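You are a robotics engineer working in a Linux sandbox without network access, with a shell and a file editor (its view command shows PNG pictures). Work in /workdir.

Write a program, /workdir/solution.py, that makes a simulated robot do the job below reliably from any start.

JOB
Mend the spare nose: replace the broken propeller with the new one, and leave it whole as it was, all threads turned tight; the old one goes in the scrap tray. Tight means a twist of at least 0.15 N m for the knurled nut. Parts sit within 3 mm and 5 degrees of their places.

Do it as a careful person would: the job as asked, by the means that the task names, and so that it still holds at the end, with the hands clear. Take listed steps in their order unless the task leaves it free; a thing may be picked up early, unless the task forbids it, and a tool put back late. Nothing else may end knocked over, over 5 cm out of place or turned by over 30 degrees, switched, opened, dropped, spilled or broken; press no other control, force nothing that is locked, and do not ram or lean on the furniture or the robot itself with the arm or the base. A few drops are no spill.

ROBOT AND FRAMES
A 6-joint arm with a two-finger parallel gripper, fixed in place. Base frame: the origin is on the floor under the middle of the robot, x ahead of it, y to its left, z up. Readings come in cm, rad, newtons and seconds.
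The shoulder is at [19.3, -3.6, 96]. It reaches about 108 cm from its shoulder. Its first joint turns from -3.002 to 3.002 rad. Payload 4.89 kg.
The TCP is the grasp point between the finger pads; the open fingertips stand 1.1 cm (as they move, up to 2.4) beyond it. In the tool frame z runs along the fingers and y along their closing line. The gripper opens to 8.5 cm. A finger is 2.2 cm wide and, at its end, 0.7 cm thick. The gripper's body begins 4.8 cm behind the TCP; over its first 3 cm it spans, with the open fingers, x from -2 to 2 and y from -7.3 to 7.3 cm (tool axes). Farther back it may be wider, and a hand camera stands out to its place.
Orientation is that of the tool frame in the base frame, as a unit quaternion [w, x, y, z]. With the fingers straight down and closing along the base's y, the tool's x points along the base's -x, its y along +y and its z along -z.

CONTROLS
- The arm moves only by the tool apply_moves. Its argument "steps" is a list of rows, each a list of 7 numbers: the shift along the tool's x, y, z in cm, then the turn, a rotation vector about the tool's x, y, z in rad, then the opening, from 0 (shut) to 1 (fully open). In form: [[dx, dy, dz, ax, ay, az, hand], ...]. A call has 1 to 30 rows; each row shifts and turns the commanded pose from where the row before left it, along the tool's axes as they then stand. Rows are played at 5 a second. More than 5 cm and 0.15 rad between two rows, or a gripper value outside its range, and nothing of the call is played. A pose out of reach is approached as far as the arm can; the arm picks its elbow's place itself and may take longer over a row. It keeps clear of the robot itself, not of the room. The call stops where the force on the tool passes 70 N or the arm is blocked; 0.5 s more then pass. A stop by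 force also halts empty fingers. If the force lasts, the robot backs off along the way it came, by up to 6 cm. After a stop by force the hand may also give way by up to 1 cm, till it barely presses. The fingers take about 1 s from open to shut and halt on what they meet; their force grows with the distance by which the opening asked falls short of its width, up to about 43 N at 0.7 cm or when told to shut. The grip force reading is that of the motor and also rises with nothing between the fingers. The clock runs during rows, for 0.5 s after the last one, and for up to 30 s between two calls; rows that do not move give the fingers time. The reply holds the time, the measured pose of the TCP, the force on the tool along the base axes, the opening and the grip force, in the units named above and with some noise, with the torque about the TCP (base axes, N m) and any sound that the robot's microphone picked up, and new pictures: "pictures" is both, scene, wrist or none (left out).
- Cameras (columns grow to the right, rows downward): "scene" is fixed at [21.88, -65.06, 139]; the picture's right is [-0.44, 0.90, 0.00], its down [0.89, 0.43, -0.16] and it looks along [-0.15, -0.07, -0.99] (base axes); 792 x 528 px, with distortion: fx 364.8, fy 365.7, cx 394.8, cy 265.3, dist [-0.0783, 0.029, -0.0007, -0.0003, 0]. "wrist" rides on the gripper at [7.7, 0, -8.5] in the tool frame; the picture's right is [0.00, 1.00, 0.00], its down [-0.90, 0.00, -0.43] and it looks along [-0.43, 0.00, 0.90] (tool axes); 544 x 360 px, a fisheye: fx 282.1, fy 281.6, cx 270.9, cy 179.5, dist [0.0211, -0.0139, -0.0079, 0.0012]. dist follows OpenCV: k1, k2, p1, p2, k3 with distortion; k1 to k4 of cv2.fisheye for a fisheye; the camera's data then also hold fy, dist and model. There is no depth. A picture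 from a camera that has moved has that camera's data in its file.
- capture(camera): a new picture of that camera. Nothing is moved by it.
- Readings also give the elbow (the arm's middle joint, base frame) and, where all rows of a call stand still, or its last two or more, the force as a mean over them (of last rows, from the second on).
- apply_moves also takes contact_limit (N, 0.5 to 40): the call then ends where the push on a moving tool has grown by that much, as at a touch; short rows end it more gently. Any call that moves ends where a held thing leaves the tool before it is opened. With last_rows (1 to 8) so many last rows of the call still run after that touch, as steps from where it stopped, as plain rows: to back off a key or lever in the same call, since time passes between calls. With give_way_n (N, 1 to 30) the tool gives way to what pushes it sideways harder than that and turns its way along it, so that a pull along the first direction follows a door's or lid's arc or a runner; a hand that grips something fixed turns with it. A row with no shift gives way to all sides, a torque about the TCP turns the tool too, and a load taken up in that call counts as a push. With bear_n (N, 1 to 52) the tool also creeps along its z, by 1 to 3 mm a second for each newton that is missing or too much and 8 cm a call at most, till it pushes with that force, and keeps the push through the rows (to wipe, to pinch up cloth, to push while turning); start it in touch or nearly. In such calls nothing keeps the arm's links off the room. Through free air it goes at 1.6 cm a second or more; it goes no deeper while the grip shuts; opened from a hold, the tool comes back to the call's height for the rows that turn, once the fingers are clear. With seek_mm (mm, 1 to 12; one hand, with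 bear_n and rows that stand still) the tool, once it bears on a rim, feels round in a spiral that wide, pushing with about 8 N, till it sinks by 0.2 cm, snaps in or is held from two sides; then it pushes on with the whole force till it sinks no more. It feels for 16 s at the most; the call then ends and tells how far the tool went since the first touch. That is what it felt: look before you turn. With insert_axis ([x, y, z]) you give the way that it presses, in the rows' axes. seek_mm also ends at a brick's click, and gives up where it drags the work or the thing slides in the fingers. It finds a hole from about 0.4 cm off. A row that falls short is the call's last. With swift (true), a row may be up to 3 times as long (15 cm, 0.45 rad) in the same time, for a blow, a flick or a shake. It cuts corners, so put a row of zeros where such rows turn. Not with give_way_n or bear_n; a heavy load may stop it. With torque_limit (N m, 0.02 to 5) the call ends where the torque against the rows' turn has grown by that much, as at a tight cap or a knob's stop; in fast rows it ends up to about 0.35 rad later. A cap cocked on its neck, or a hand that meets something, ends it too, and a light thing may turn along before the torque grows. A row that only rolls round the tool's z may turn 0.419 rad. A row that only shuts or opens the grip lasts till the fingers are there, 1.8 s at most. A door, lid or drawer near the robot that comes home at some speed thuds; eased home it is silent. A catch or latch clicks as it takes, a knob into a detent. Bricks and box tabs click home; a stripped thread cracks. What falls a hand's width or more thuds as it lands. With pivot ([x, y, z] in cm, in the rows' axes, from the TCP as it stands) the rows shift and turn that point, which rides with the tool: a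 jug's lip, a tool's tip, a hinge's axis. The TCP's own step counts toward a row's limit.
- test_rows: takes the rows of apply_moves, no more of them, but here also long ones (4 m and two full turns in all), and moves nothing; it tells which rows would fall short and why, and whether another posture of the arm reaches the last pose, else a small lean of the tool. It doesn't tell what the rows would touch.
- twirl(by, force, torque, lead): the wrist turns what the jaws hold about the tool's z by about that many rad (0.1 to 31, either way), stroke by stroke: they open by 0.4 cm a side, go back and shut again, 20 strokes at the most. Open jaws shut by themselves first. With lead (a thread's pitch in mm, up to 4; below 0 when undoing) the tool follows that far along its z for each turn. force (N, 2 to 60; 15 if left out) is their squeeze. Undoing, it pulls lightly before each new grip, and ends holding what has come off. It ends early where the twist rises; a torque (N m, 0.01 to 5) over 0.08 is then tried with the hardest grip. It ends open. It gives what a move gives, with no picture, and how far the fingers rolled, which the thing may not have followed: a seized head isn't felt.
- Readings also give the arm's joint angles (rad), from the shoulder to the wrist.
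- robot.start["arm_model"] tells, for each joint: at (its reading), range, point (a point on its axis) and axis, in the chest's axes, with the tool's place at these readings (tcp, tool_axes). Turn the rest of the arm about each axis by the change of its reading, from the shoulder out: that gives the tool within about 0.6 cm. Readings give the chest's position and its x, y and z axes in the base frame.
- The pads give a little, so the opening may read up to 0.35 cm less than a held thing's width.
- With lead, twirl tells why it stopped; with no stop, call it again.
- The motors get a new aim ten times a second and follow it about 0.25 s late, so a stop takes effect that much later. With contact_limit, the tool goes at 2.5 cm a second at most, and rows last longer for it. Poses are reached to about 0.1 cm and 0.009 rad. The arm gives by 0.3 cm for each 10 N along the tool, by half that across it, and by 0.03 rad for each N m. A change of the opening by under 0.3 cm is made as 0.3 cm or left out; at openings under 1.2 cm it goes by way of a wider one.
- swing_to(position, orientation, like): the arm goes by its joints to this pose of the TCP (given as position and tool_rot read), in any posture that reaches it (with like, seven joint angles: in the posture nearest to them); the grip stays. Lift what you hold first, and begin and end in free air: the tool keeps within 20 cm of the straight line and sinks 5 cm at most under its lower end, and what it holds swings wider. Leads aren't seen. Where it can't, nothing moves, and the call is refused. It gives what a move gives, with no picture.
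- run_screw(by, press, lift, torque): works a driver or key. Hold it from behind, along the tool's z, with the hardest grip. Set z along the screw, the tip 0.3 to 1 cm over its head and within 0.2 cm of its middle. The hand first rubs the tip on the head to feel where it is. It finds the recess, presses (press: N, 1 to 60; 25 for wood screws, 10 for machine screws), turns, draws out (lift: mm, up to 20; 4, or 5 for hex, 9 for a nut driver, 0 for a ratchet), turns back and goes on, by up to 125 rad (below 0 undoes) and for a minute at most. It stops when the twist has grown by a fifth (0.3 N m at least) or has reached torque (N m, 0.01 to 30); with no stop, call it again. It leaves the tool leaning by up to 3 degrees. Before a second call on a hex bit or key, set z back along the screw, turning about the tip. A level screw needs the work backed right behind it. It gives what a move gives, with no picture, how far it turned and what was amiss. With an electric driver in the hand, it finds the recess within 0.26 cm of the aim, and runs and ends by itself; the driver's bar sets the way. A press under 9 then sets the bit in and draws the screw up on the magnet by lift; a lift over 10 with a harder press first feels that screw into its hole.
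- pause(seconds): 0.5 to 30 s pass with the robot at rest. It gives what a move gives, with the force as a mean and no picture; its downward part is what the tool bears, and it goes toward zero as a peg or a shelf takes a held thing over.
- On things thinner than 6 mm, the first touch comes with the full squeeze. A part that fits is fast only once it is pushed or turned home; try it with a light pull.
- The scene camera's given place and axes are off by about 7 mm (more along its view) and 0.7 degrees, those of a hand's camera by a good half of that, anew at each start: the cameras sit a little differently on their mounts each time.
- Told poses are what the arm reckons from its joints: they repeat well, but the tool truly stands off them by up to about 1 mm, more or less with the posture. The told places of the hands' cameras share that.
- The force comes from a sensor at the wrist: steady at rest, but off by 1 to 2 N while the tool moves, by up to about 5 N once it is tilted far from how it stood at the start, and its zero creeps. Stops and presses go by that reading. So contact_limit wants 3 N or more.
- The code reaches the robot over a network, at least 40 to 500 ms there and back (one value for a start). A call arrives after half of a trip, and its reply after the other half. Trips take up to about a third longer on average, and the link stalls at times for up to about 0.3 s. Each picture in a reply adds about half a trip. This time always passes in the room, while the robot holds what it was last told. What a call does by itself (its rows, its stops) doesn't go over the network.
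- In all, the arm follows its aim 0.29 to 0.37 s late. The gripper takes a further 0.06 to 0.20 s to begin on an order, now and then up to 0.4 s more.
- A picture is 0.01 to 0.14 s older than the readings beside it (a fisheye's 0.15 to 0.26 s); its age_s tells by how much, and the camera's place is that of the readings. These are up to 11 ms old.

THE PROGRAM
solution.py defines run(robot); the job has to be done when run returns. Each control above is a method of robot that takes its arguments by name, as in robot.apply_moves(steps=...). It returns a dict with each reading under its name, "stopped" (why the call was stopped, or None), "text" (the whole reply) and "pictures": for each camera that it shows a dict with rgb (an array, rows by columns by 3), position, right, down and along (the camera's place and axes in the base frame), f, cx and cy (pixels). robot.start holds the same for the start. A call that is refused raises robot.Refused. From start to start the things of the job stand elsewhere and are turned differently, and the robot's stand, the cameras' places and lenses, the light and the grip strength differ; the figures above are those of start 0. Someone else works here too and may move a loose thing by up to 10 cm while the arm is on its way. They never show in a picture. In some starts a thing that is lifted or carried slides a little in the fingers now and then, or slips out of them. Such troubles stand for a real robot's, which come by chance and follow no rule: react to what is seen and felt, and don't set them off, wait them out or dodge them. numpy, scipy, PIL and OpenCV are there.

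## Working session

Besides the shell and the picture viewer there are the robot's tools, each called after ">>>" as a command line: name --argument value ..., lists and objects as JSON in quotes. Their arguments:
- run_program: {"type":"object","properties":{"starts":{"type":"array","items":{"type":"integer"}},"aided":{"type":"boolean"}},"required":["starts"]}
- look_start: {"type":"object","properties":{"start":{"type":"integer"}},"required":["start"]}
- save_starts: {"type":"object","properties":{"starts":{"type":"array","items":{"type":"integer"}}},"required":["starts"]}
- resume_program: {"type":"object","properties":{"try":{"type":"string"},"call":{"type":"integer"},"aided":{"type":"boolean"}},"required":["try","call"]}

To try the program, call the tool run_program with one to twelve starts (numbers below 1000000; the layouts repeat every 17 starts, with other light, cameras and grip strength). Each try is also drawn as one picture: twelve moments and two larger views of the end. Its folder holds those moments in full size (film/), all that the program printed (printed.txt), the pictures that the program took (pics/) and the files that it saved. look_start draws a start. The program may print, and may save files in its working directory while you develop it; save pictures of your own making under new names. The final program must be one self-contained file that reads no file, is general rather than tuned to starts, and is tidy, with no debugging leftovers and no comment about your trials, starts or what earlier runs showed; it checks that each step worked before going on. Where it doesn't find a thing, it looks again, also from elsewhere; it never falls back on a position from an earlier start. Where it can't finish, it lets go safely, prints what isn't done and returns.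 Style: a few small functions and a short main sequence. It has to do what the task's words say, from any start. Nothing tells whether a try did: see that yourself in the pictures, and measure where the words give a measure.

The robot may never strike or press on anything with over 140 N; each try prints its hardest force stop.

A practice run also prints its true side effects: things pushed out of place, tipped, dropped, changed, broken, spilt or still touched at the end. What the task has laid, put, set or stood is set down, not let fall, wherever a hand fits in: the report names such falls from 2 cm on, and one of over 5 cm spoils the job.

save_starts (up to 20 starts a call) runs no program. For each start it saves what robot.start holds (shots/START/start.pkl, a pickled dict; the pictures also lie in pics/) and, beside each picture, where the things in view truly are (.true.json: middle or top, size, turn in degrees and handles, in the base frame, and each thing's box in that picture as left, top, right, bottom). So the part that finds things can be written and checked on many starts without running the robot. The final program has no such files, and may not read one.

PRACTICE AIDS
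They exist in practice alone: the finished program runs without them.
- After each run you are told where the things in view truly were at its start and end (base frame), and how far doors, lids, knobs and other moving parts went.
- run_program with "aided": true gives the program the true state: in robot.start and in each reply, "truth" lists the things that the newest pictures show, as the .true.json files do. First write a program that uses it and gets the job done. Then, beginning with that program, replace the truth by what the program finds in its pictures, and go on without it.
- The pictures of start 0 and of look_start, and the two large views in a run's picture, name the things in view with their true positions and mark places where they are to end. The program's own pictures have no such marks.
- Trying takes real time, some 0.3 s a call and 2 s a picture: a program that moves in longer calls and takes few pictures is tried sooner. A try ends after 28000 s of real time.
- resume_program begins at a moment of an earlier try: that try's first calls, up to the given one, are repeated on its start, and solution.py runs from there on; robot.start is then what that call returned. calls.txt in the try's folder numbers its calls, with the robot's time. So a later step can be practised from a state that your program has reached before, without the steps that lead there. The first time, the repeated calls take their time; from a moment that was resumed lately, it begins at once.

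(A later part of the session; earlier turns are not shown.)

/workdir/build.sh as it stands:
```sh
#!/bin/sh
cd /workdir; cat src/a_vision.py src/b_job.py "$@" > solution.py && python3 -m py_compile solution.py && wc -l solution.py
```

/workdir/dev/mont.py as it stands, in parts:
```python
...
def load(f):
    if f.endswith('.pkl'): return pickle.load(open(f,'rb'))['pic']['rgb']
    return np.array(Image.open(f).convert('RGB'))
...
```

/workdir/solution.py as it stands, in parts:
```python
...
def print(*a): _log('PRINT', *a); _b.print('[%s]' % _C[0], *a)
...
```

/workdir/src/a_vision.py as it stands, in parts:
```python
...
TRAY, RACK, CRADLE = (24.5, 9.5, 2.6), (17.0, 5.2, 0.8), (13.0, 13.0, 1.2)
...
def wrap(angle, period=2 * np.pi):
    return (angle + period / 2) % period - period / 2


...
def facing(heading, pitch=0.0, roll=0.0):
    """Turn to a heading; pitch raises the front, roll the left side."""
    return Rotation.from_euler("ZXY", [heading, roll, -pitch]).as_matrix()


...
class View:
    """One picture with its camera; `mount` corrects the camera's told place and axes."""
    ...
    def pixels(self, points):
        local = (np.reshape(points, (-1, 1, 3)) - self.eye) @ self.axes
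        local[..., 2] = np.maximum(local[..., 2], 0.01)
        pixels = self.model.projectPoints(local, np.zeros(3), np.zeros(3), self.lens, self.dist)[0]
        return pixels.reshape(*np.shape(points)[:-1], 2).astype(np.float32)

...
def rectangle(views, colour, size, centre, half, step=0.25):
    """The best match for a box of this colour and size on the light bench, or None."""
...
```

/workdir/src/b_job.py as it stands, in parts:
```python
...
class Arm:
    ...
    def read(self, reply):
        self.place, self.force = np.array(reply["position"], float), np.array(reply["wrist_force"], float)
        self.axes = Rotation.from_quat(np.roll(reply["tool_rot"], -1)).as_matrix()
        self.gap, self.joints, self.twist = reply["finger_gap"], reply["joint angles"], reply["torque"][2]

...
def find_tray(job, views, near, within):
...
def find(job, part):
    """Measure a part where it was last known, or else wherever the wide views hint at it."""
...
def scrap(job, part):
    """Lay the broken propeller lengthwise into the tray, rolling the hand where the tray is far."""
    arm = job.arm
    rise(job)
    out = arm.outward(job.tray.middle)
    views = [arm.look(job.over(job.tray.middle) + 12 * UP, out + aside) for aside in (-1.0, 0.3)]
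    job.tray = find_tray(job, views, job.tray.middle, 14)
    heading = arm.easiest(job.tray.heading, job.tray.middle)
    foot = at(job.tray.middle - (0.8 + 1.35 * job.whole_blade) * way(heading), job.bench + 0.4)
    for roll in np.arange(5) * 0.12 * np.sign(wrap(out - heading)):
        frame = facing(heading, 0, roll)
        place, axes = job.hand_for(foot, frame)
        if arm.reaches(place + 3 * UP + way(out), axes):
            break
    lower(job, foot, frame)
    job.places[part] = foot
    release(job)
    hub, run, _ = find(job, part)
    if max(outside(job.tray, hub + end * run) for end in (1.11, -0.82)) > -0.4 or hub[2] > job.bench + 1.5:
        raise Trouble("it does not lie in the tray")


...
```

View /tmp/v.png

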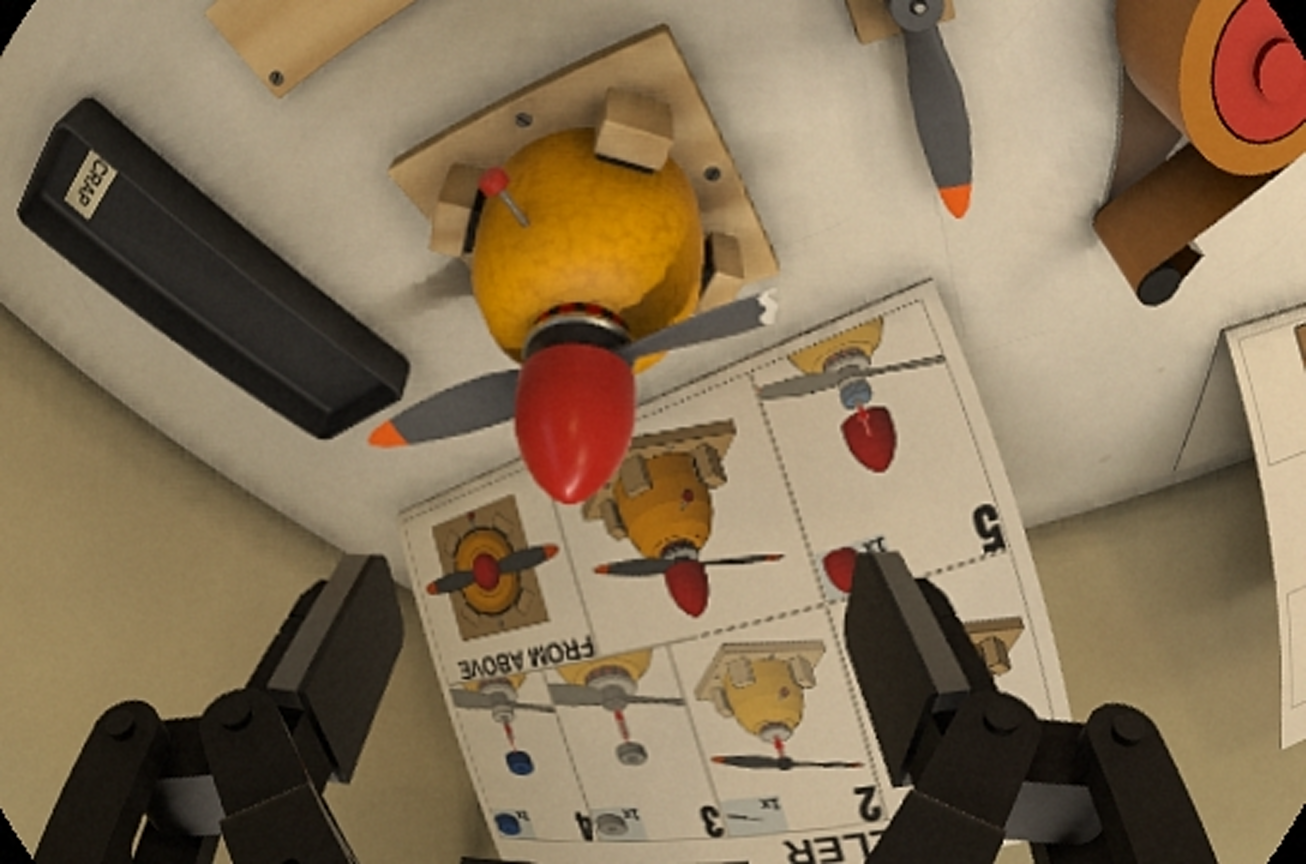

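```bash
cd /workdir; ./build.sh; cp src/a_vision.py dev/a_vision_v62.py; cp src/b_job.py dev/b_job_v62.py; python3 -m pyflakes solution.py 2>&1 | head; python3 - <<'E'
import ast,re,collections
s=open('solution.py').read(); t=ast.parse(s)
names=[n.name for n in ast.walk(t) if isinstance(n,(ast.FunctionDef,ast.ClassDef))]
for n in t.body:
    if isinstance(n,ast.Assign):
        names+=[x.id for tt in n.targets for x in ast.walk(tt) if isinstance(x,ast.Name)]
    if isinstance(n,(ast.Import,ast.ImportFrom)): names+=[(a.asname or a.name) for a in n.names]
print('used once:',[n for n in names if len(re.findall(r'\b'+n+r'\b',s))<2])
print('longest:',sorted(((n.end_lineno-n.lineno+1,n.name) for n in ast.walk(t) if isinstance(n,ast.FunctionDef)),reverse=True)[:8])
print([w for w in ('open(','truth','pickle','start 0','trial','debug') if w in s])
E
awk 'length>120' solution.py
```

```text
1022 solution.py
python3.13: No module named pyflakes
used once: []
longest: [(33, 'calibrate'), (26, 'take'), (24, 'survey'), (22, 'stand_up'), (22, 'sight'), (21, 'run'), (20, 'scrap'), (20, 'move')]
[]
```

>>> run_program --starts '[1000,1001,1002,1003,1004,1005,1006,1007,1008,1009]'

```text
start 1000: the program ran to its end; ended at 889 s after 288 calls; force stops 0; side effects: none; picture: runs/063_start1000/film.png
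truly, at the start (base frame, cm): new propeller middle [27.5, -64.3, 76.5], turned -45.0 degrees; spinner cone middle [20.4, -78.4, 86.8], turned -135.0 degrees; broken propeller middle [19.5, -79.4, 83.9], turned -135.0 degrees; scrap tray top [13.5, -91.9, 74.4], turned -131.0 degrees; brown carton back bottom flap middle [45.1, -32.0, 75.0], turned to 0.0 degrees (shut 90.0, open 0.0); brown carton back wall middle [50.7, -37.6, 75.0], turned to 178.0 degrees (shut 90.0, open 0.0); red tape gun middle [37.2, -55.0, 76.9], turned -43.0 degrees; brown carton back top flap middle [56.3, -43.2, 75.0], turned to 0.0 degrees (shut 90.0, open 0.0)
truly, at the end (base frame, cm): new propeller middle [20.4, -78.4, 83.9], turned -135.0 degrees; spinner cone middle [20.4, -78.4, 86.8], turned -134.0 degrees; broken propeller middle [12.9, -91.5, 74.9], turned -41.0 degrees; scrap tray top [13.5, -91.9, 74.4], turned -131.0 degrees; red tape gun middle [37.2, -55.0, 76.9], turned -43.0 degrees; scrap tray middle [13.5, -91.9, 75.3], turned -131.0 degrees
truly, parts that move: brown carton back bottom flap turns from 90 (shut) to 0 (open) degrees: 0 at the start, 0 to 0 on the way, 0 at the end; brown carton back wall turns from 90 (shut) to 0 (open) degrees: 178 at the start, 178 to 178 on the way, 178 at the end; brown carton back top flap turns from 90 (shut) to 0 (open) degrees: 0 at the start, 0 to 0 on the way, 0 at the end; brown carton right top flap turns from 90 (shut) to 0 (open) degrees: -0 at the start, -0 to -0 on the way, -0 at the end; brown carton right wall turns from 90 (shut) to 0 (open) degrees: 2 at the start, 2 to 2 on the way, 2 at the end; brown carton right bottom flap turns from 90 (shut) to 0 (open) degrees: -0 at the start, -0 to -0 on the way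, -0 at the end
The nose is mended.

start 1001: the program ran to its end; ended at 883 s after 329 calls; force stops 0; side effects: none; picture: runs/063_start1001/film.png
truly, at the start (base frame, cm): new propeller middle [27.5, -71.3, 76.5], turned -45.0 degrees; spinner cone middle [20.4, -85.5, 86.8], turned -135.0 degrees; broken propeller middle [19.5, -86.4, 83.9], turned -135.0 degrees; scrap tray top [6.9, -97.5, 74.4], turned -130.0 degrees; red tape gun middle [37.2, -62.1, 76.9], turned -43.0 degrees; brown carton right bottom flap middle [43.4, -41.3, 74.4], turned to -0.0 degrees (shut 90.0, open 0.0); brown carton back bottom flap middle [45.1, -39.1, 75.0], turned to 0.0 degrees (shut 90.0, open 0.0); brown carton right wall middle [48.7, -46.6, 74.4], turned to 2.0 degrees (shut 90.0, open 0.0); brown carton back wall middle [50.7, -44.6, 75.0], turned to 178.0 degrees (shut 90.0, open 0.0); brown carton right top flap middle [54.0, -51.9, 74.4], turned to -0.0 degrees (shut 90.0, open 0.0); brown carton back top flap middle [56.3, -50.2, 75.0], turned to 0.0 degrees (shut 90.0, open 0.0)
truly, at the end (base frame, cm): new propeller middle [20.5, -85.5, 83.9], turned -135.0 degrees; spinner cone middle [20.4, -85.5, 86.8], turned -134.0 degrees; broken propeller middle [6.3, -97.1, 74.9], turned -39.0 degrees; scrap tray top [6.9, -97.5, 74.4], turned -130.0 degrees; red tape gun middle [37.2, -62.1, 76.9], turned -43.0 degrees; scrap tray middle [6.9, -97.5, 75.3], turned -130.0 degrees
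truly, parts that move: brown carton right bottom flap turns from 90 (shut) to 0 (open) degrees: -0 at the start, -0 to -0 on the way, -0 at the end; brown carton back bottom flap turns from 90 (shut) to 0 (open) degrees: 0 at the start, 0 to 0 on the way, 0 at the end; brown carton right wall turns from 90 (shut) to 0 (open) degrees: 2 at the start, 2 to 2 on the way, 2 at the end; brown carton back wall turns from 90 (shut) to 0 (open) degrees: 178 at the start, 178 to 178 on the way, 178 at the end; brown carton right top flap turns from 90 (shut) to 0 (open) degrees: -0 at the start, -0 to -0 on the way, -0 at the end; brown carton back top flap turns from 90 (shut) to 0 (open) degrees: 0 at the start, 0 to 0 on the way, 0 at the end
The nose is mended.

start 1002: the program ran to its end; ended at 881 s after 241 calls; force stops 0; side effects: none; picture: runs/063_start1002/film.png
truly, at the start (base frame, cm): new propeller middle [54.9, -26.0, 76.5], turned 0.0 degrees; spinner cone middle [59.9, -41.0, 86.8], turned -90.0 degrees; broken propeller middle [59.9, -42.3, 83.9], turned -90.0 degrees; scrap tray top [51.4, -59.2, 74.4], turned -97.0 degrees
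truly, at the end (base frame, cm): new propeller middle [59.9, -41.0, 83.9], turned -90.0 degrees; spinner cone middle [59.9, -41.0, 86.8], turned -89.0 degrees; broken propeller middle [50.8, -59.3, 74.9], turned -5.0 degrees; scrap tray top [51.4, -59.2, 74.4], turned -97.0 degrees; red tape gun middle [55.3, -12.6, 76.9], turned 2.0 degrees; propeller leaflet middle [81.1, -44.9, 87.3], turned -83.0 degrees; scrap tray middle [51.4, -59.2, 75.3], turned -97.0 degrees
truly, parts that move: brown carton right wall turns from 90 (shut) to 0 (open) degrees: 2 at the start, 2 to 2 on the way, 2 at the end; brown carton right top flap turns from 90 (shut) to 0 (open) degrees: -0 at the start, -0 to -0 on the way, -0 at the end; brown carton right bottom flap turns from 90 (shut) to 0 (open) degrees: -0 at the start, -0 to -0 on the way, -0 at the end; brown carton back wall turns from 90 (shut) to 0 (open) degrees: 178 at the start, 178 to 178 on the way, 178 at the end; brown carton back top flap turns from 90 (shut) to 0 (open) degrees: 0 at the start, 0 to 0 on the way, 0 at the end; brown carton back bottom flap turns from 90 (shut) to 0 (open) degrees: 0 at the start, 0 to 0 on the way, 0 at the end
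washer: it slipped out of the fingers
The nose is mended.

start 1003: the program ran to its end; ended at 912 s after 283 calls; force stops 0; side effects: none; picture: runs/063_start1003/film.png
truly, at the start (base frame, cm): new propeller middle [27.5, -64.3, 76.5], turned -45.0 degrees; spinner cone middle [20.4, -78.4, 86.8], turned -135.0 degrees; broken propeller middle [19.5, -79.4, 83.9], turned -135.0 degrees; scrap tray top [0.9, -84.6, 74.4], turned -109.0 degrees; red tape gun middle [37.2, -55.1, 76.9], turned -43.0 degrees; brown carton right bottom flap middle [43.4, -34.2, 74.4], turned to -0.0 degrees (shut 90.0, open 0.0); brown carton back bottom flap middle [45.1, -32.0, 75.0], turned to 0.0 degrees (shut 90.0, open 0.0)
truly, at the end (base frame, cm): new propeller middle [20.4, -78.5, 83.9], turned -135.0 degrees; spinner cone middle [20.4, -78.4, 86.8], turned -134.0 degrees; broken propeller middle [-0.1, -84.7, 74.9], turned -18.0 degrees; scrap tray top [0.9, -84.6, 74.4], turned -109.0 degrees; red tape gun middle [37.2, -55.1, 76.9], turned -43.0 degrees; scrap tray middle [0.9, -84.6, 75.3], turned -109.0 degrees
truly, parts that move: brown carton right bottom flap turns from 90 (shut) to 0 (open) degrees: -0 at the start, -0 to -0 on the way, -0 at the end; brown carton back bottom flap turns from 90 (shut) to 0 (open) degrees: 0 at the start, 0 to 0 on the way, 0 at the end; brown carton right wall turns from 90 (shut) to 0 (open) degrees: 2 at the start, 2 to 2 on the way, 2 at the end; brown carton back wall turns from 90 (shut) to 0 (open) degrees: 178 at the start, 178 to 178 on the way, 178 at the end; brown carton back top flap turns from 90 (shut) to 0 (open) degrees: 0 at the start, 0 to 0 on the way, 0 at the end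; brown carton right top flap turns from 90 (shut) to 0 (open) degrees: -0 at the start, -0 to -0 on the way, -0 at the end
The nose is mended.

start 1004: the program ran to its end; ended at 850 s after 260 calls; force stops 0; side effects: none; picture: runs/063_start1004/film.png
truly, at the start (base frame, cm): new propeller middle [31.0, -53.7, 76.5], turned -45.0 degrees; spinner cone middle [24.0, -67.8, 86.8], turned -135.0 degrees; broken propeller middle [23.0, -68.8, 83.9], turned -135.0 degrees; scrap tray top [9.8, -77.5, 74.4], turned -114.0 degrees; red tape gun middle [40.8, -44.4, 76.9], turned -43.0 degrees
truly, at the end (base frame, cm): new propeller middle [23.9, -67.8, 83.9], turned -135.0 degrees; spinner cone middle [24.0, -67.8, 86.8], turned -135.0 degrees; broken propeller middle [8.8, -77.1, 74.9], turned -23.0 degrees; scrap tray top [9.8, -77.5, 74.4], turned -114.0 degrees; red tape gun middle [40.8, -44.4, 76.9], turned -43.0 degrees; scrap tray middle [9.8, -77.5, 75.3], turned -114.0 degrees; propeller leaflet middle [43.2, -86.0, 87.3], turned -136.0 degrees
truly, parts that move: brown carton right top flap turns from 90 (shut) to 0 (open) degrees: -0 at the start, -0 to -0 on the way, -0 at the end; brown carton right wall turns from 90 (shut) to 0 (open) degrees: 2 at the start, 2 to 2 on the way, 2 at the end; brown carton right bottom flap turns from 90 (shut) to 0 (open) degrees: -0 at the start, -0 to -0 on the way, -0 at the end; brown carton back wall turns from 90 (shut) to 0 (open) degrees: 178 at the start, 178 to 178 on the way, 178 at the end; brown carton back top flap turns from 90 (shut) to 0 (open) degrees: 0 at the start, 0 to 0 on the way, 0 at the end; brown carton back bottom flap turns from 90 (shut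) to 0 (open) degrees: 0 at the start, 0 to 0 on the way, 0 at the end
The nose is mended.

start 1005: the program ran to its end; ended at 827 s after 280 calls; force stops 0; side effects: none; picture: runs/063_start1005/film.png
truly, at the start (base frame, cm): new propeller middle [59.9, -31.0, 76.5], turned 0.0 degrees; spinner cone middle [64.9, -46.0, 86.8], turned -90.0 degrees; broken propeller middle [64.9, -47.3, 83.9], turned -90.0 degrees; scrap tray top [62.9, -69.5, 74.4], turned -90.0 degrees; red tape gun middle [60.3, -17.6, 76.9], turned 2.0 degrees; brown carton back bottom flap middle [49.5, 4.3, 75.0], turned to 0.0 degrees (shut 90.0, open 0.0); brown carton back wall middle [57.4, 4.3, 75.0], turned to 178.0 degrees (shut 90.0, open 0.0)
truly, at the end (base frame, cm): new propeller middle [65.0, -45.9, 83.9], turned -90.0 degrees; spinner cone middle [64.9, -46.0, 86.8], turned -90.0 degrees; broken propeller middle [62.1, -69.9, 74.9], turned 1.0 degrees; scrap tray top [62.9, -69.5, 74.4], turned -90.0 degrees; red tape gun middle [60.3, -17.6, 76.9], turned 2.0 degrees; propeller leaflet middle [89.2, -51.0, 87.3], turned -95.0 degrees
truly, parts that move: brown carton back bottom flap turns from 90 (shut) to 0 (open) degrees: 0 at the start, 0 to 0 on the way, 0 at the end; brown carton back wall turns from 90 (shut) to 0 (open) degrees: 178 at the start, 178 to 178 on the way, 178 at the end; brown carton right top flap turns from 90 (shut) to 0 (open) degrees: -0 at the start, -0 to -0 on the way, -0 at the end; brown carton right wall turns from 90 (shut) to 0 (open) degrees: 2 at the start, 2 to 2 on the way, 2 at the end; brown carton right bottom flap turns from 90 (shut) to 0 (open) degrees: -0 at the start, -0 to -0 on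 the way, -0 at the end; brown carton back top flap turns from 90 (shut) to 0 (open) degrees: 0 at the start, 0 to 0 on the way, 0 at the end
The nose is mended.

start 1006: the program ran to its end; ended at 865 s after 323 calls; force stops 0; side effects: none; picture: runs/063_start1006/film.png
truly, at the start (base frame, cm): new propeller middle [27.5, -71.3, 76.5], turned -45.0 degrees; spinner cone middle [20.4, -85.5, 86.8], turned -135.0 degrees; broken propeller middle [19.5, -86.4, 83.9], turned -135.0 degrees; scrap tray top [-1.1, -94.4, 74.4], turned -124.0 degrees; brown carton back bottom flap middle [45.1, -39.1, 75.0], turned to 0.0 degrees (shut 90.0, open 0.0); brown carton back wall middle [50.7, -44.6, 75.0], turned to 178.0 degrees (shut 90.0, open 0.0); brown carton front bottom flap middle [54.6, -29.5, 74.2], turned to 0.0 degrees (shut 90.0, open 0.0); brown carton left bottom flap middle [56.8, -27.8, 74.8], turned to 0.0 degrees (shut 90.0, open 0.0)
truly, at the end (base frame, cm): new propeller middle [20.4, -85.4, 83.9], turned -135.0 degrees; spinner cone middle [20.4, -85.5, 86.8], turned -149.0 degrees; broken propeller middle [-2.0, -93.9, 74.9], turned -33.0 degrees; red tape gun middle [37.2, -62.1, 76.9], turned -43.0 degrees; propeller leaflet middle [36.0, -103.8, 87.3], turned -133.0 degrees
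truly, parts that move: brown carton back bottom flap turns from 90 (shut) to 0 (open) degrees: 0 at the start, 0 to 0 on the way, 0 at the end; brown carton back wall turns from 90 (shut) to 0 (open) degrees: 178 at the start, 178 to 178 on the way, 178 at the end; brown carton front bottom flap turns from 90 (shut) to 0 (open) degrees: 0 at the start, 0 to 0 on the way, 0 at the end; brown carton left bottom flap turns from 90 (shut) to 0 (open) degrees: 0 at the start, 0 to 0 on the way, 0 at the end; brown carton right top flap turns from 90 (shut) to 0 (open) degrees: -0 at the start, -0 to -0 on the way, -0 at the end; brown carton right wall turns from 90 (shut) to 0 (open) degrees: 2 at the start, 2 to 2 on the way, 2 at the end; brown carton right bottom flap turns from 90 (shut) to 0 (open) degrees: -0 at the start, -0 to -0 on the way, -0 at the end; brown carton back top flap turns from 90 (shut) to 0 (open) degrees: 0 at the start, 0 to 0 on the way, 0 at the end
The nose is mended.

start 1007: the program ran to its end; ended at 880 s after 272 calls; force stops 0; side effects: none; picture: runs/063_start1007/film.png
truly, at the start (base frame, cm): new propeller middle [59.9, -31.0, 76.5], turned 0.0 degrees; spinner cone middle [64.9, -46.0, 86.8], turned -90.0 degrees; broken propeller middle [64.9, -47.3, 83.9], turned -90.0 degrees; scrap tray top [62.8, -68.8, 74.4], turned -97.0 degrees; red tape gun middle [60.3, -17.6, 76.9], turned 2.0 degrees
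truly, at the end (base frame, cm): new propeller middle [65.0, -45.9, 83.9], turned -91.0 degrees; spinner cone middle [64.9, -46.0, 86.8], turned -90.0 degrees; broken propeller middle [61.9, -69.1, 74.9], turned -7.0 degrees; scrap tray top [62.8, -68.8, 74.4], turned -97.0 degrees; red tape gun middle [60.3, -17.6, 76.9], turned 2.0 degrees; propeller leaflet middle [89.2, -39.0, 87.3], turned -96.0 degrees
truly, parts that move: brown carton right top flap turns from 90 (shut) to 0 (open) degrees: -0 at the start, -0 to -0 on the way, -0 at the end; brown carton right wall turns from 90 (shut) to 0 (open) degrees: 2 at the start, 2 to 2 on the way, 2 at the end; brown carton right bottom flap turns from 90 (shut) to 0 (open) degrees: -0 at the start, -0 to -0 on the way, -0 at the end; brown carton back wall turns from 90 (shut) to 0 (open) degrees: 178 at the start, 178 to 178 on the way, 178 at the end; brown carton back top flap turns from 90 (shut) to 0 (open) degrees: 0 at the start, 0 to 0 on the way, 0 at the end; brown carton back bottom flap turns from 90 (shut) to 0 (open) degrees: 0 at the start, 0 to 0 on the way, 0 at the end
The nose is mended.

start 1008: the program ran to its end; ended at 971 s after 307 calls; force stops 0; side effects: none; picture: runs/063_start1008/film.png
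truly, at the start (base frame, cm): new propeller middle [31.0, -53.7, 76.5], turned -45.0 degrees; spinner cone middle [24.0, -67.8, 86.8], turned -135.0 degrees; broken propeller middle [23.0, -68.8, 83.9], turned -135.0 degrees; scrap tray top [6.9, -82.3, 74.4], turned -107.0 degrees; scrap tray middle [6.9, -82.3, 75.3], turned -107.0 degrees
truly, at the end (base frame, cm): new propeller middle [24.0, -67.8, 83.9], turned -136.0 degrees; spinner cone middle [24.0, -67.8, 86.8], turned -135.0 degrees; broken propeller middle [5.8, -82.3, 74.9], turned -16.0 degrees; scrap tray top [6.9, -82.3, 74.4], turned -107.0 degrees; red tape gun middle [40.8, -44.4, 76.9], turned -43.0 degrees; propeller leaflet middle [39.8, -86.8, 87.3], turned -138.0 degrees
truly, parts that move: brown carton right top flap turns from 90 (shut) to 0 (open) degrees: -0 at the start, -0 to -0 on the way, -0 at the end; brown carton right wall turns from 90 (shut) to 0 (open) degrees: 2 at the start, 2 to 2 on the way, 2 at the end; brown carton right bottom flap turns from 90 (shut) to 0 (open) degrees: -0 at the start, -0 to -0 on the way, -0 at the end; brown carton back wall turns from 90 (shut) to 0 (open) degrees: 178 at the start, 178 to 178 on the way, 178 at the end; brown carton back top flap turns from 90 (shut) to 0 (open) degrees: 0 at the start, 0 to 0 on the way, 0 at the end; brown carton back bottom flap turns from 90 (shut) to 0 (open) degrees: 0 at the start, 0 to 0 on the way, 0 at the end
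washer: it slipped out of the fingers
washer: it slipped out of the fingers
The nose is mended.

start 1009: the program ran to its end; ended at 821 s after 326 calls; force stops 0; side effects: none; picture: runs/063_start1009/film.png
truly, at the start (base frame, cm): new propeller middle [27.5, -71.4, 76.5], turned -45.0 degrees; spinner cone middle [20.4, -85.5, 86.8], turned -135.0 degrees; broken propeller middle [19.5, -86.4, 83.9], turned -135.0 degrees; scrap tray top [12.5, -96.4, 74.4], turned -127.0 degrees; red tape gun middle [37.2, -62.1, 76.9], turned -43.0 degrees; brown carton right bottom flap middle [43.4, -41.3, 74.4], turned to -0.0 degrees (shut 90.0, open 0.0); brown carton back bottom flap middle [45.1, -39.1, 75.0], turned to 0.0 degrees (shut 90.0, open 0.0); brown carton right wall middle [48.7, -46.6, 74.4], turned to 2.0 degrees (shut 90.0, open 0.0); brown carton back wall middle [50.7, -44.7, 75.0], turned to 178.0 degrees (shut 90.0, open 0.0); brown carton back top flap middle [56.3, -50.3, 75.0], turned to 0.0 degrees (shut 90.0, open 0.0)
truly, at the end (base frame, cm): new propeller middle [20.4, -85.5, 83.9], turned -135.0 degrees; spinner cone middle [20.4, -85.5, 86.8], turned -135.0 degrees; broken propeller middle [11.9, -96.1, 74.9], turned -37.0 degrees; scrap tray top [12.5, -96.4, 74.4], turned -127.0 degrees; red tape gun middle [37.2, -62.1, 76.9], turned -43.0 degrees; scrap tray middle [12.5, -96.4, 75.3], turned -127.0 degrees
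truly, parts that move: brown carton right bottom flap turns from 90 (shut) to 0 (open) degrees: -0 at the start, -0 to -0 on the way, -0 at the end; brown carton back bottom flap turns from 90 (shut) to 0 (open) degrees: 0 at the start, 0 to 0 on the way, 0 at the end; brown carton right wall turns from 90 (shut) to 0 (open) degrees: 2 at the start, 2 to 2 on the way, 2 at the end; brown carton back wall turns from 90 (shut) to 0 (open) degrees: 178 at the start, 178 to 178 on the way, 178 at the end; brown carton back top flap turns from 90 (shut) to 0 (open) degrees: 0 at the start, 0 to 0 on the way, 0 at the end; brown carton right top flap turns from 90 (shut) to 0 (open) degrees: -0 at the start, -0 to -0 on the way, -0 at the end
The nose is mended.
```

```bash
cd /workdir; ls runs/063_start1006 | head; ls runs/063_start1006/pics | tail -12 | tr '\n' ' '; echo; tail -42 runs/063_start1006/calls.txt | cut -c1-170
```

```text
calls.txt
film
film.png
pics
printed.txt
solution.py
320_wrist.json 320_wrist.png 323_wrist.json 323_wrist.png 326_wrist.json 326_wrist.png 354_wrist.json 354_wrist.png 357_wrist.json 357_wrist.png 361_wrist.json 361_wrist.png 
282 789.1 s test_rows
283 794.6 s apply_moves
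284 794.7 s capture
285 794.8 s test_rows
286 800.2 s apply_moves
287 800.3 s capture
288 800.4 s test_rows
289 805.9 s apply_moves
290 806.0 s capture
291 808.2 s apply_moves
292 808.3 s test_rows
293 810.7 s apply_moves
294 810.7 s test_rows
295 814.9 s apply_moves
296 818.4 s apply_moves
297 821.4 s apply_moves
298 823.3 s apply_moves
299 826.1 s apply_moves
300 826.1 s test_rows
301 828.3 s apply_moves
302 828.4 s test_rows
303 831.1 s apply_moves
304 831.2 s test_rows
305 832.4 s apply_moves
306 834.3 s apply_moves
307 840.3 s apply_moves
308 842.6 s apply_moves
309 843.8 s apply_moves
310 846.0 s apply_moves
311 848.7 s apply_moves
312 848.8 s test_rows
313 849.9 s apply_moves
314 850.0 s test_rows
315 854.4 s apply_moves
316 854.4 s capture
317 854.5 s test_rows
318 860.1 s apply_moves
319 860.2 s capture
320 861.6 s apply_moves
321 861.7 s test_rows
322 865.0 s apply_moves
323 865.1 s capture
```

View /workdir/runs/063_start1008/film.png

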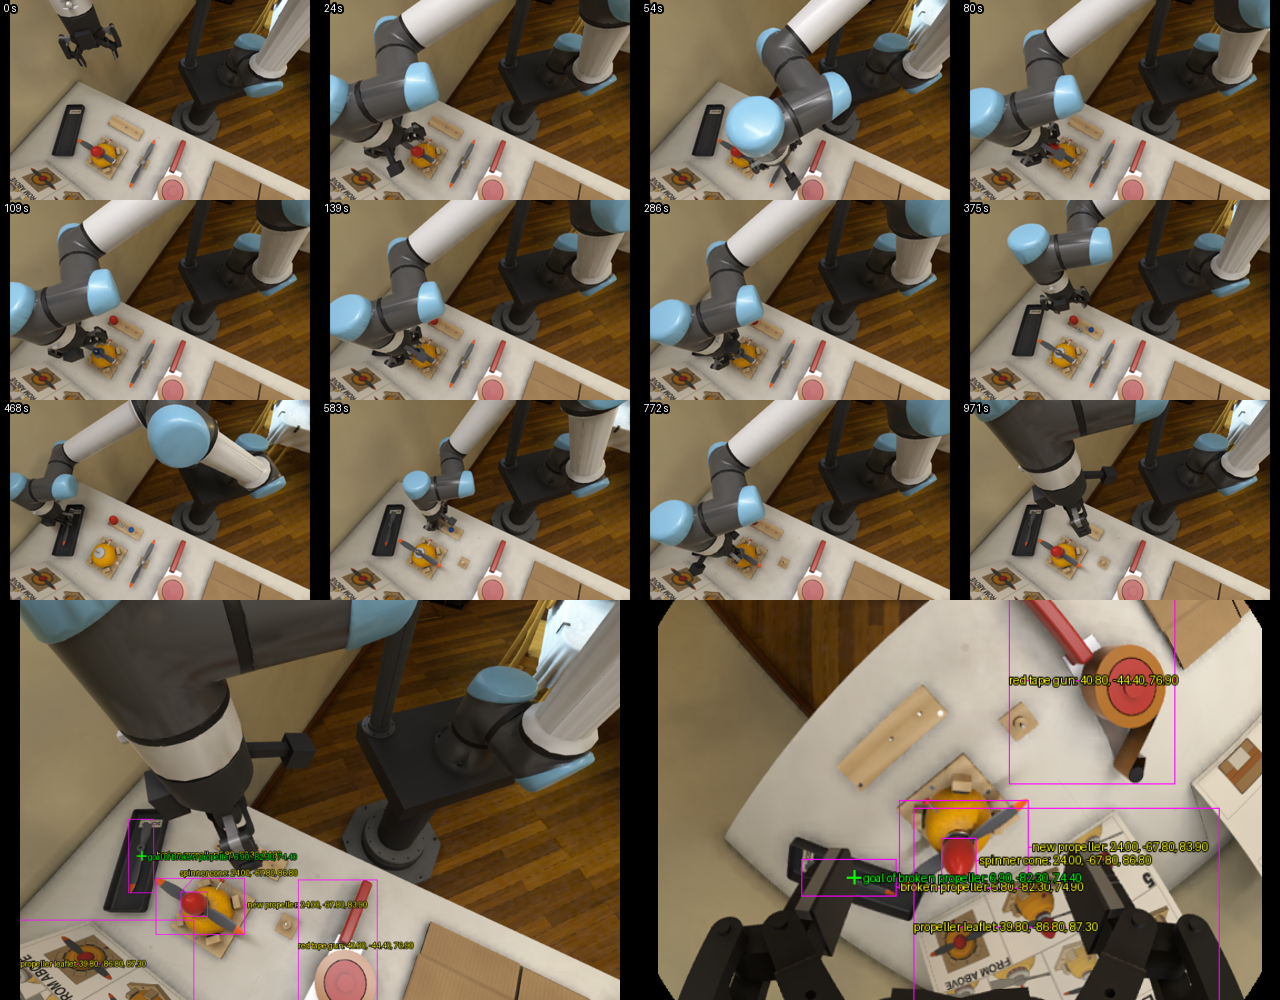

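```bash
cd /workdir; python3 - <<'E'
import glob,json,cv2,numpy as np
exec(open('src/a_vision.py').read())
def crop(f,p,r=45):
    j=json.load(open(f.replace('.png','.json'))); j['rgb']=cv2.imread(f)[...,::-1]; v=View(j)
    x,y=v.pixels(np.array(p,float)).astype(int); im=cv2.copyMakeBorder(cv2.imread(f),r,r,r,r,0)[y:y+2*r,x:x+2*r]
    return cv2.resize(im,(270,270),interpolation=cv2.INTER_CUBIC)
rows=[]
for s,p in ((1002,[59.9,-41,85]),(1008,[24,-67.8,85]),(1006,[20.4,-85.5,85])):
    fs=sorted(glob.glob(f'runs/063_start{s}/pics/*_wrist.png'))
    row=[crop(f,p) for f in fs[-7:-5]]
    spot={1002:[45.4,-47.1,76.5],1008:[9.3,-61.9,76.5],1006:[5.75,-79.6,76.5]}[s]
    row+=[crop(f,spot) for f in fs[-5:-3]]
    rows.append(np.hstack(row))
cv2.imwrite('/tmp/v.png',np.vstack(rows))
E
```

```text
(no output)
```

View /tmp/v.png

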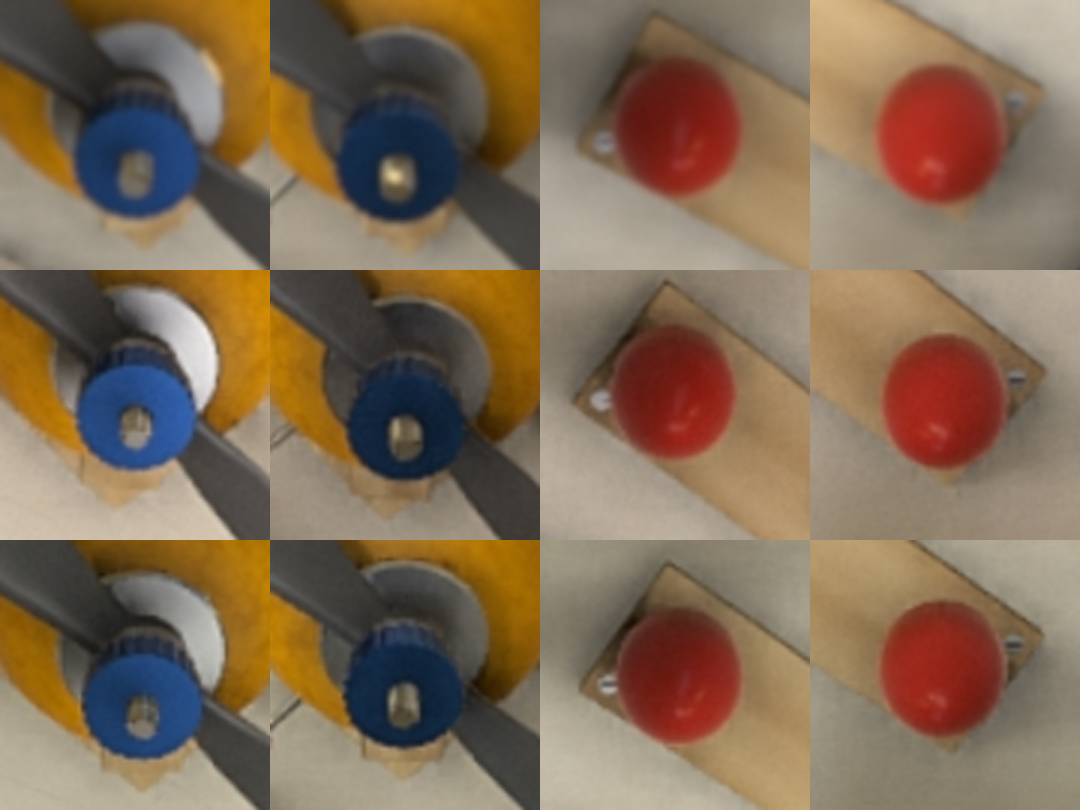

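```bash
cd /workdir; cat > /tmp/tr.py <<'E'
import re,glob,pickle
exec(open('/workdir/src/a_vision.py').read())
from multiprocessing import Pool
jobs=[]
for d in sorted(glob.glob('runs/06[12]_*')+glob.glob('runs/055_*')+glob.glob('runs/047_*')+glob.glob('runs/045_*')):
    pics=[];on=False;tray=None
    for l in open(d+'/log.txt'):
        if l.startswith('  pic'): pics.append(int(l.split()[1]))
        if l.startswith(' -> find_tray'): tray=np.array(l.split('[')[1].split(']')[0].split(','),float)
        if l.startswith('SCRAP'): on=True
        if on and l.startswith(' -> sight'): jobs.append((d,pics[-2:],tray)); break
def f(j):
    d,pics,tray=j; vs=[];T=None
    for k in range(1,pics[-1]+1):
        p=pickle.load(open(f'{d}/{k:03d}.pkl','rb'))
        for t in p['truth'] or []:
            if 'scrap tray' in t['name'] and 'centre' in t: T=t
        if k in pics: vs.append(View(p['pic'],p['mount']))
    b=rectangle(vs,'black',TRAY,tray,14)
    if b is None: return d[5:],None
    e=(b.middle-np.array(T['centre']))@facing(b.heading); e0=(tray-np.array(T['centre']))@facing(b.heading)
    return d[5:],np.r_[e[:2],np.degrees(wrap(b.heading-np.radians(T['yaw']),np.pi/2)),e0[:2]]
with Pool(8) as P: r=P.map(f,jobs)
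print(len(r),[d for d,e in r if e is None]); E=np.array([e for d,e in r if e is not None]); print(abs(E).max(0).round(2),abs(E).mean(0).round(2))
E
python3 /tmp/tr.py
```

```text
52 []
[1.36 0.64 2.5  0.35 0.64] [0.22 0.27 0.9  0.12 0.3 ]
```

```bash
cd /workdir; python3 - <<'E'
p='src/b_job.py'; s=open(p).read()
old='''    hub, run, _ = find(job, part)
    if max('''
new='''    hub, run, views = find(job, part)
    job.tray = find_tray(job, views, job.tray.middle, 14)
    if max('''
assert old in s
open(p,'w').write(s.replace(old,new))
E
./build.sh; diff <(cat dev/a_vision_v62.py dev/b_job_v62.py) solution.py
```

```text
1023 solution.py
915c915,916
<     hub, run, _ = find(job, part)
---
>     hub, run, views = find(job, part)
>     job.tray = find_tray(job, views, job.tray.middle, 14)
```

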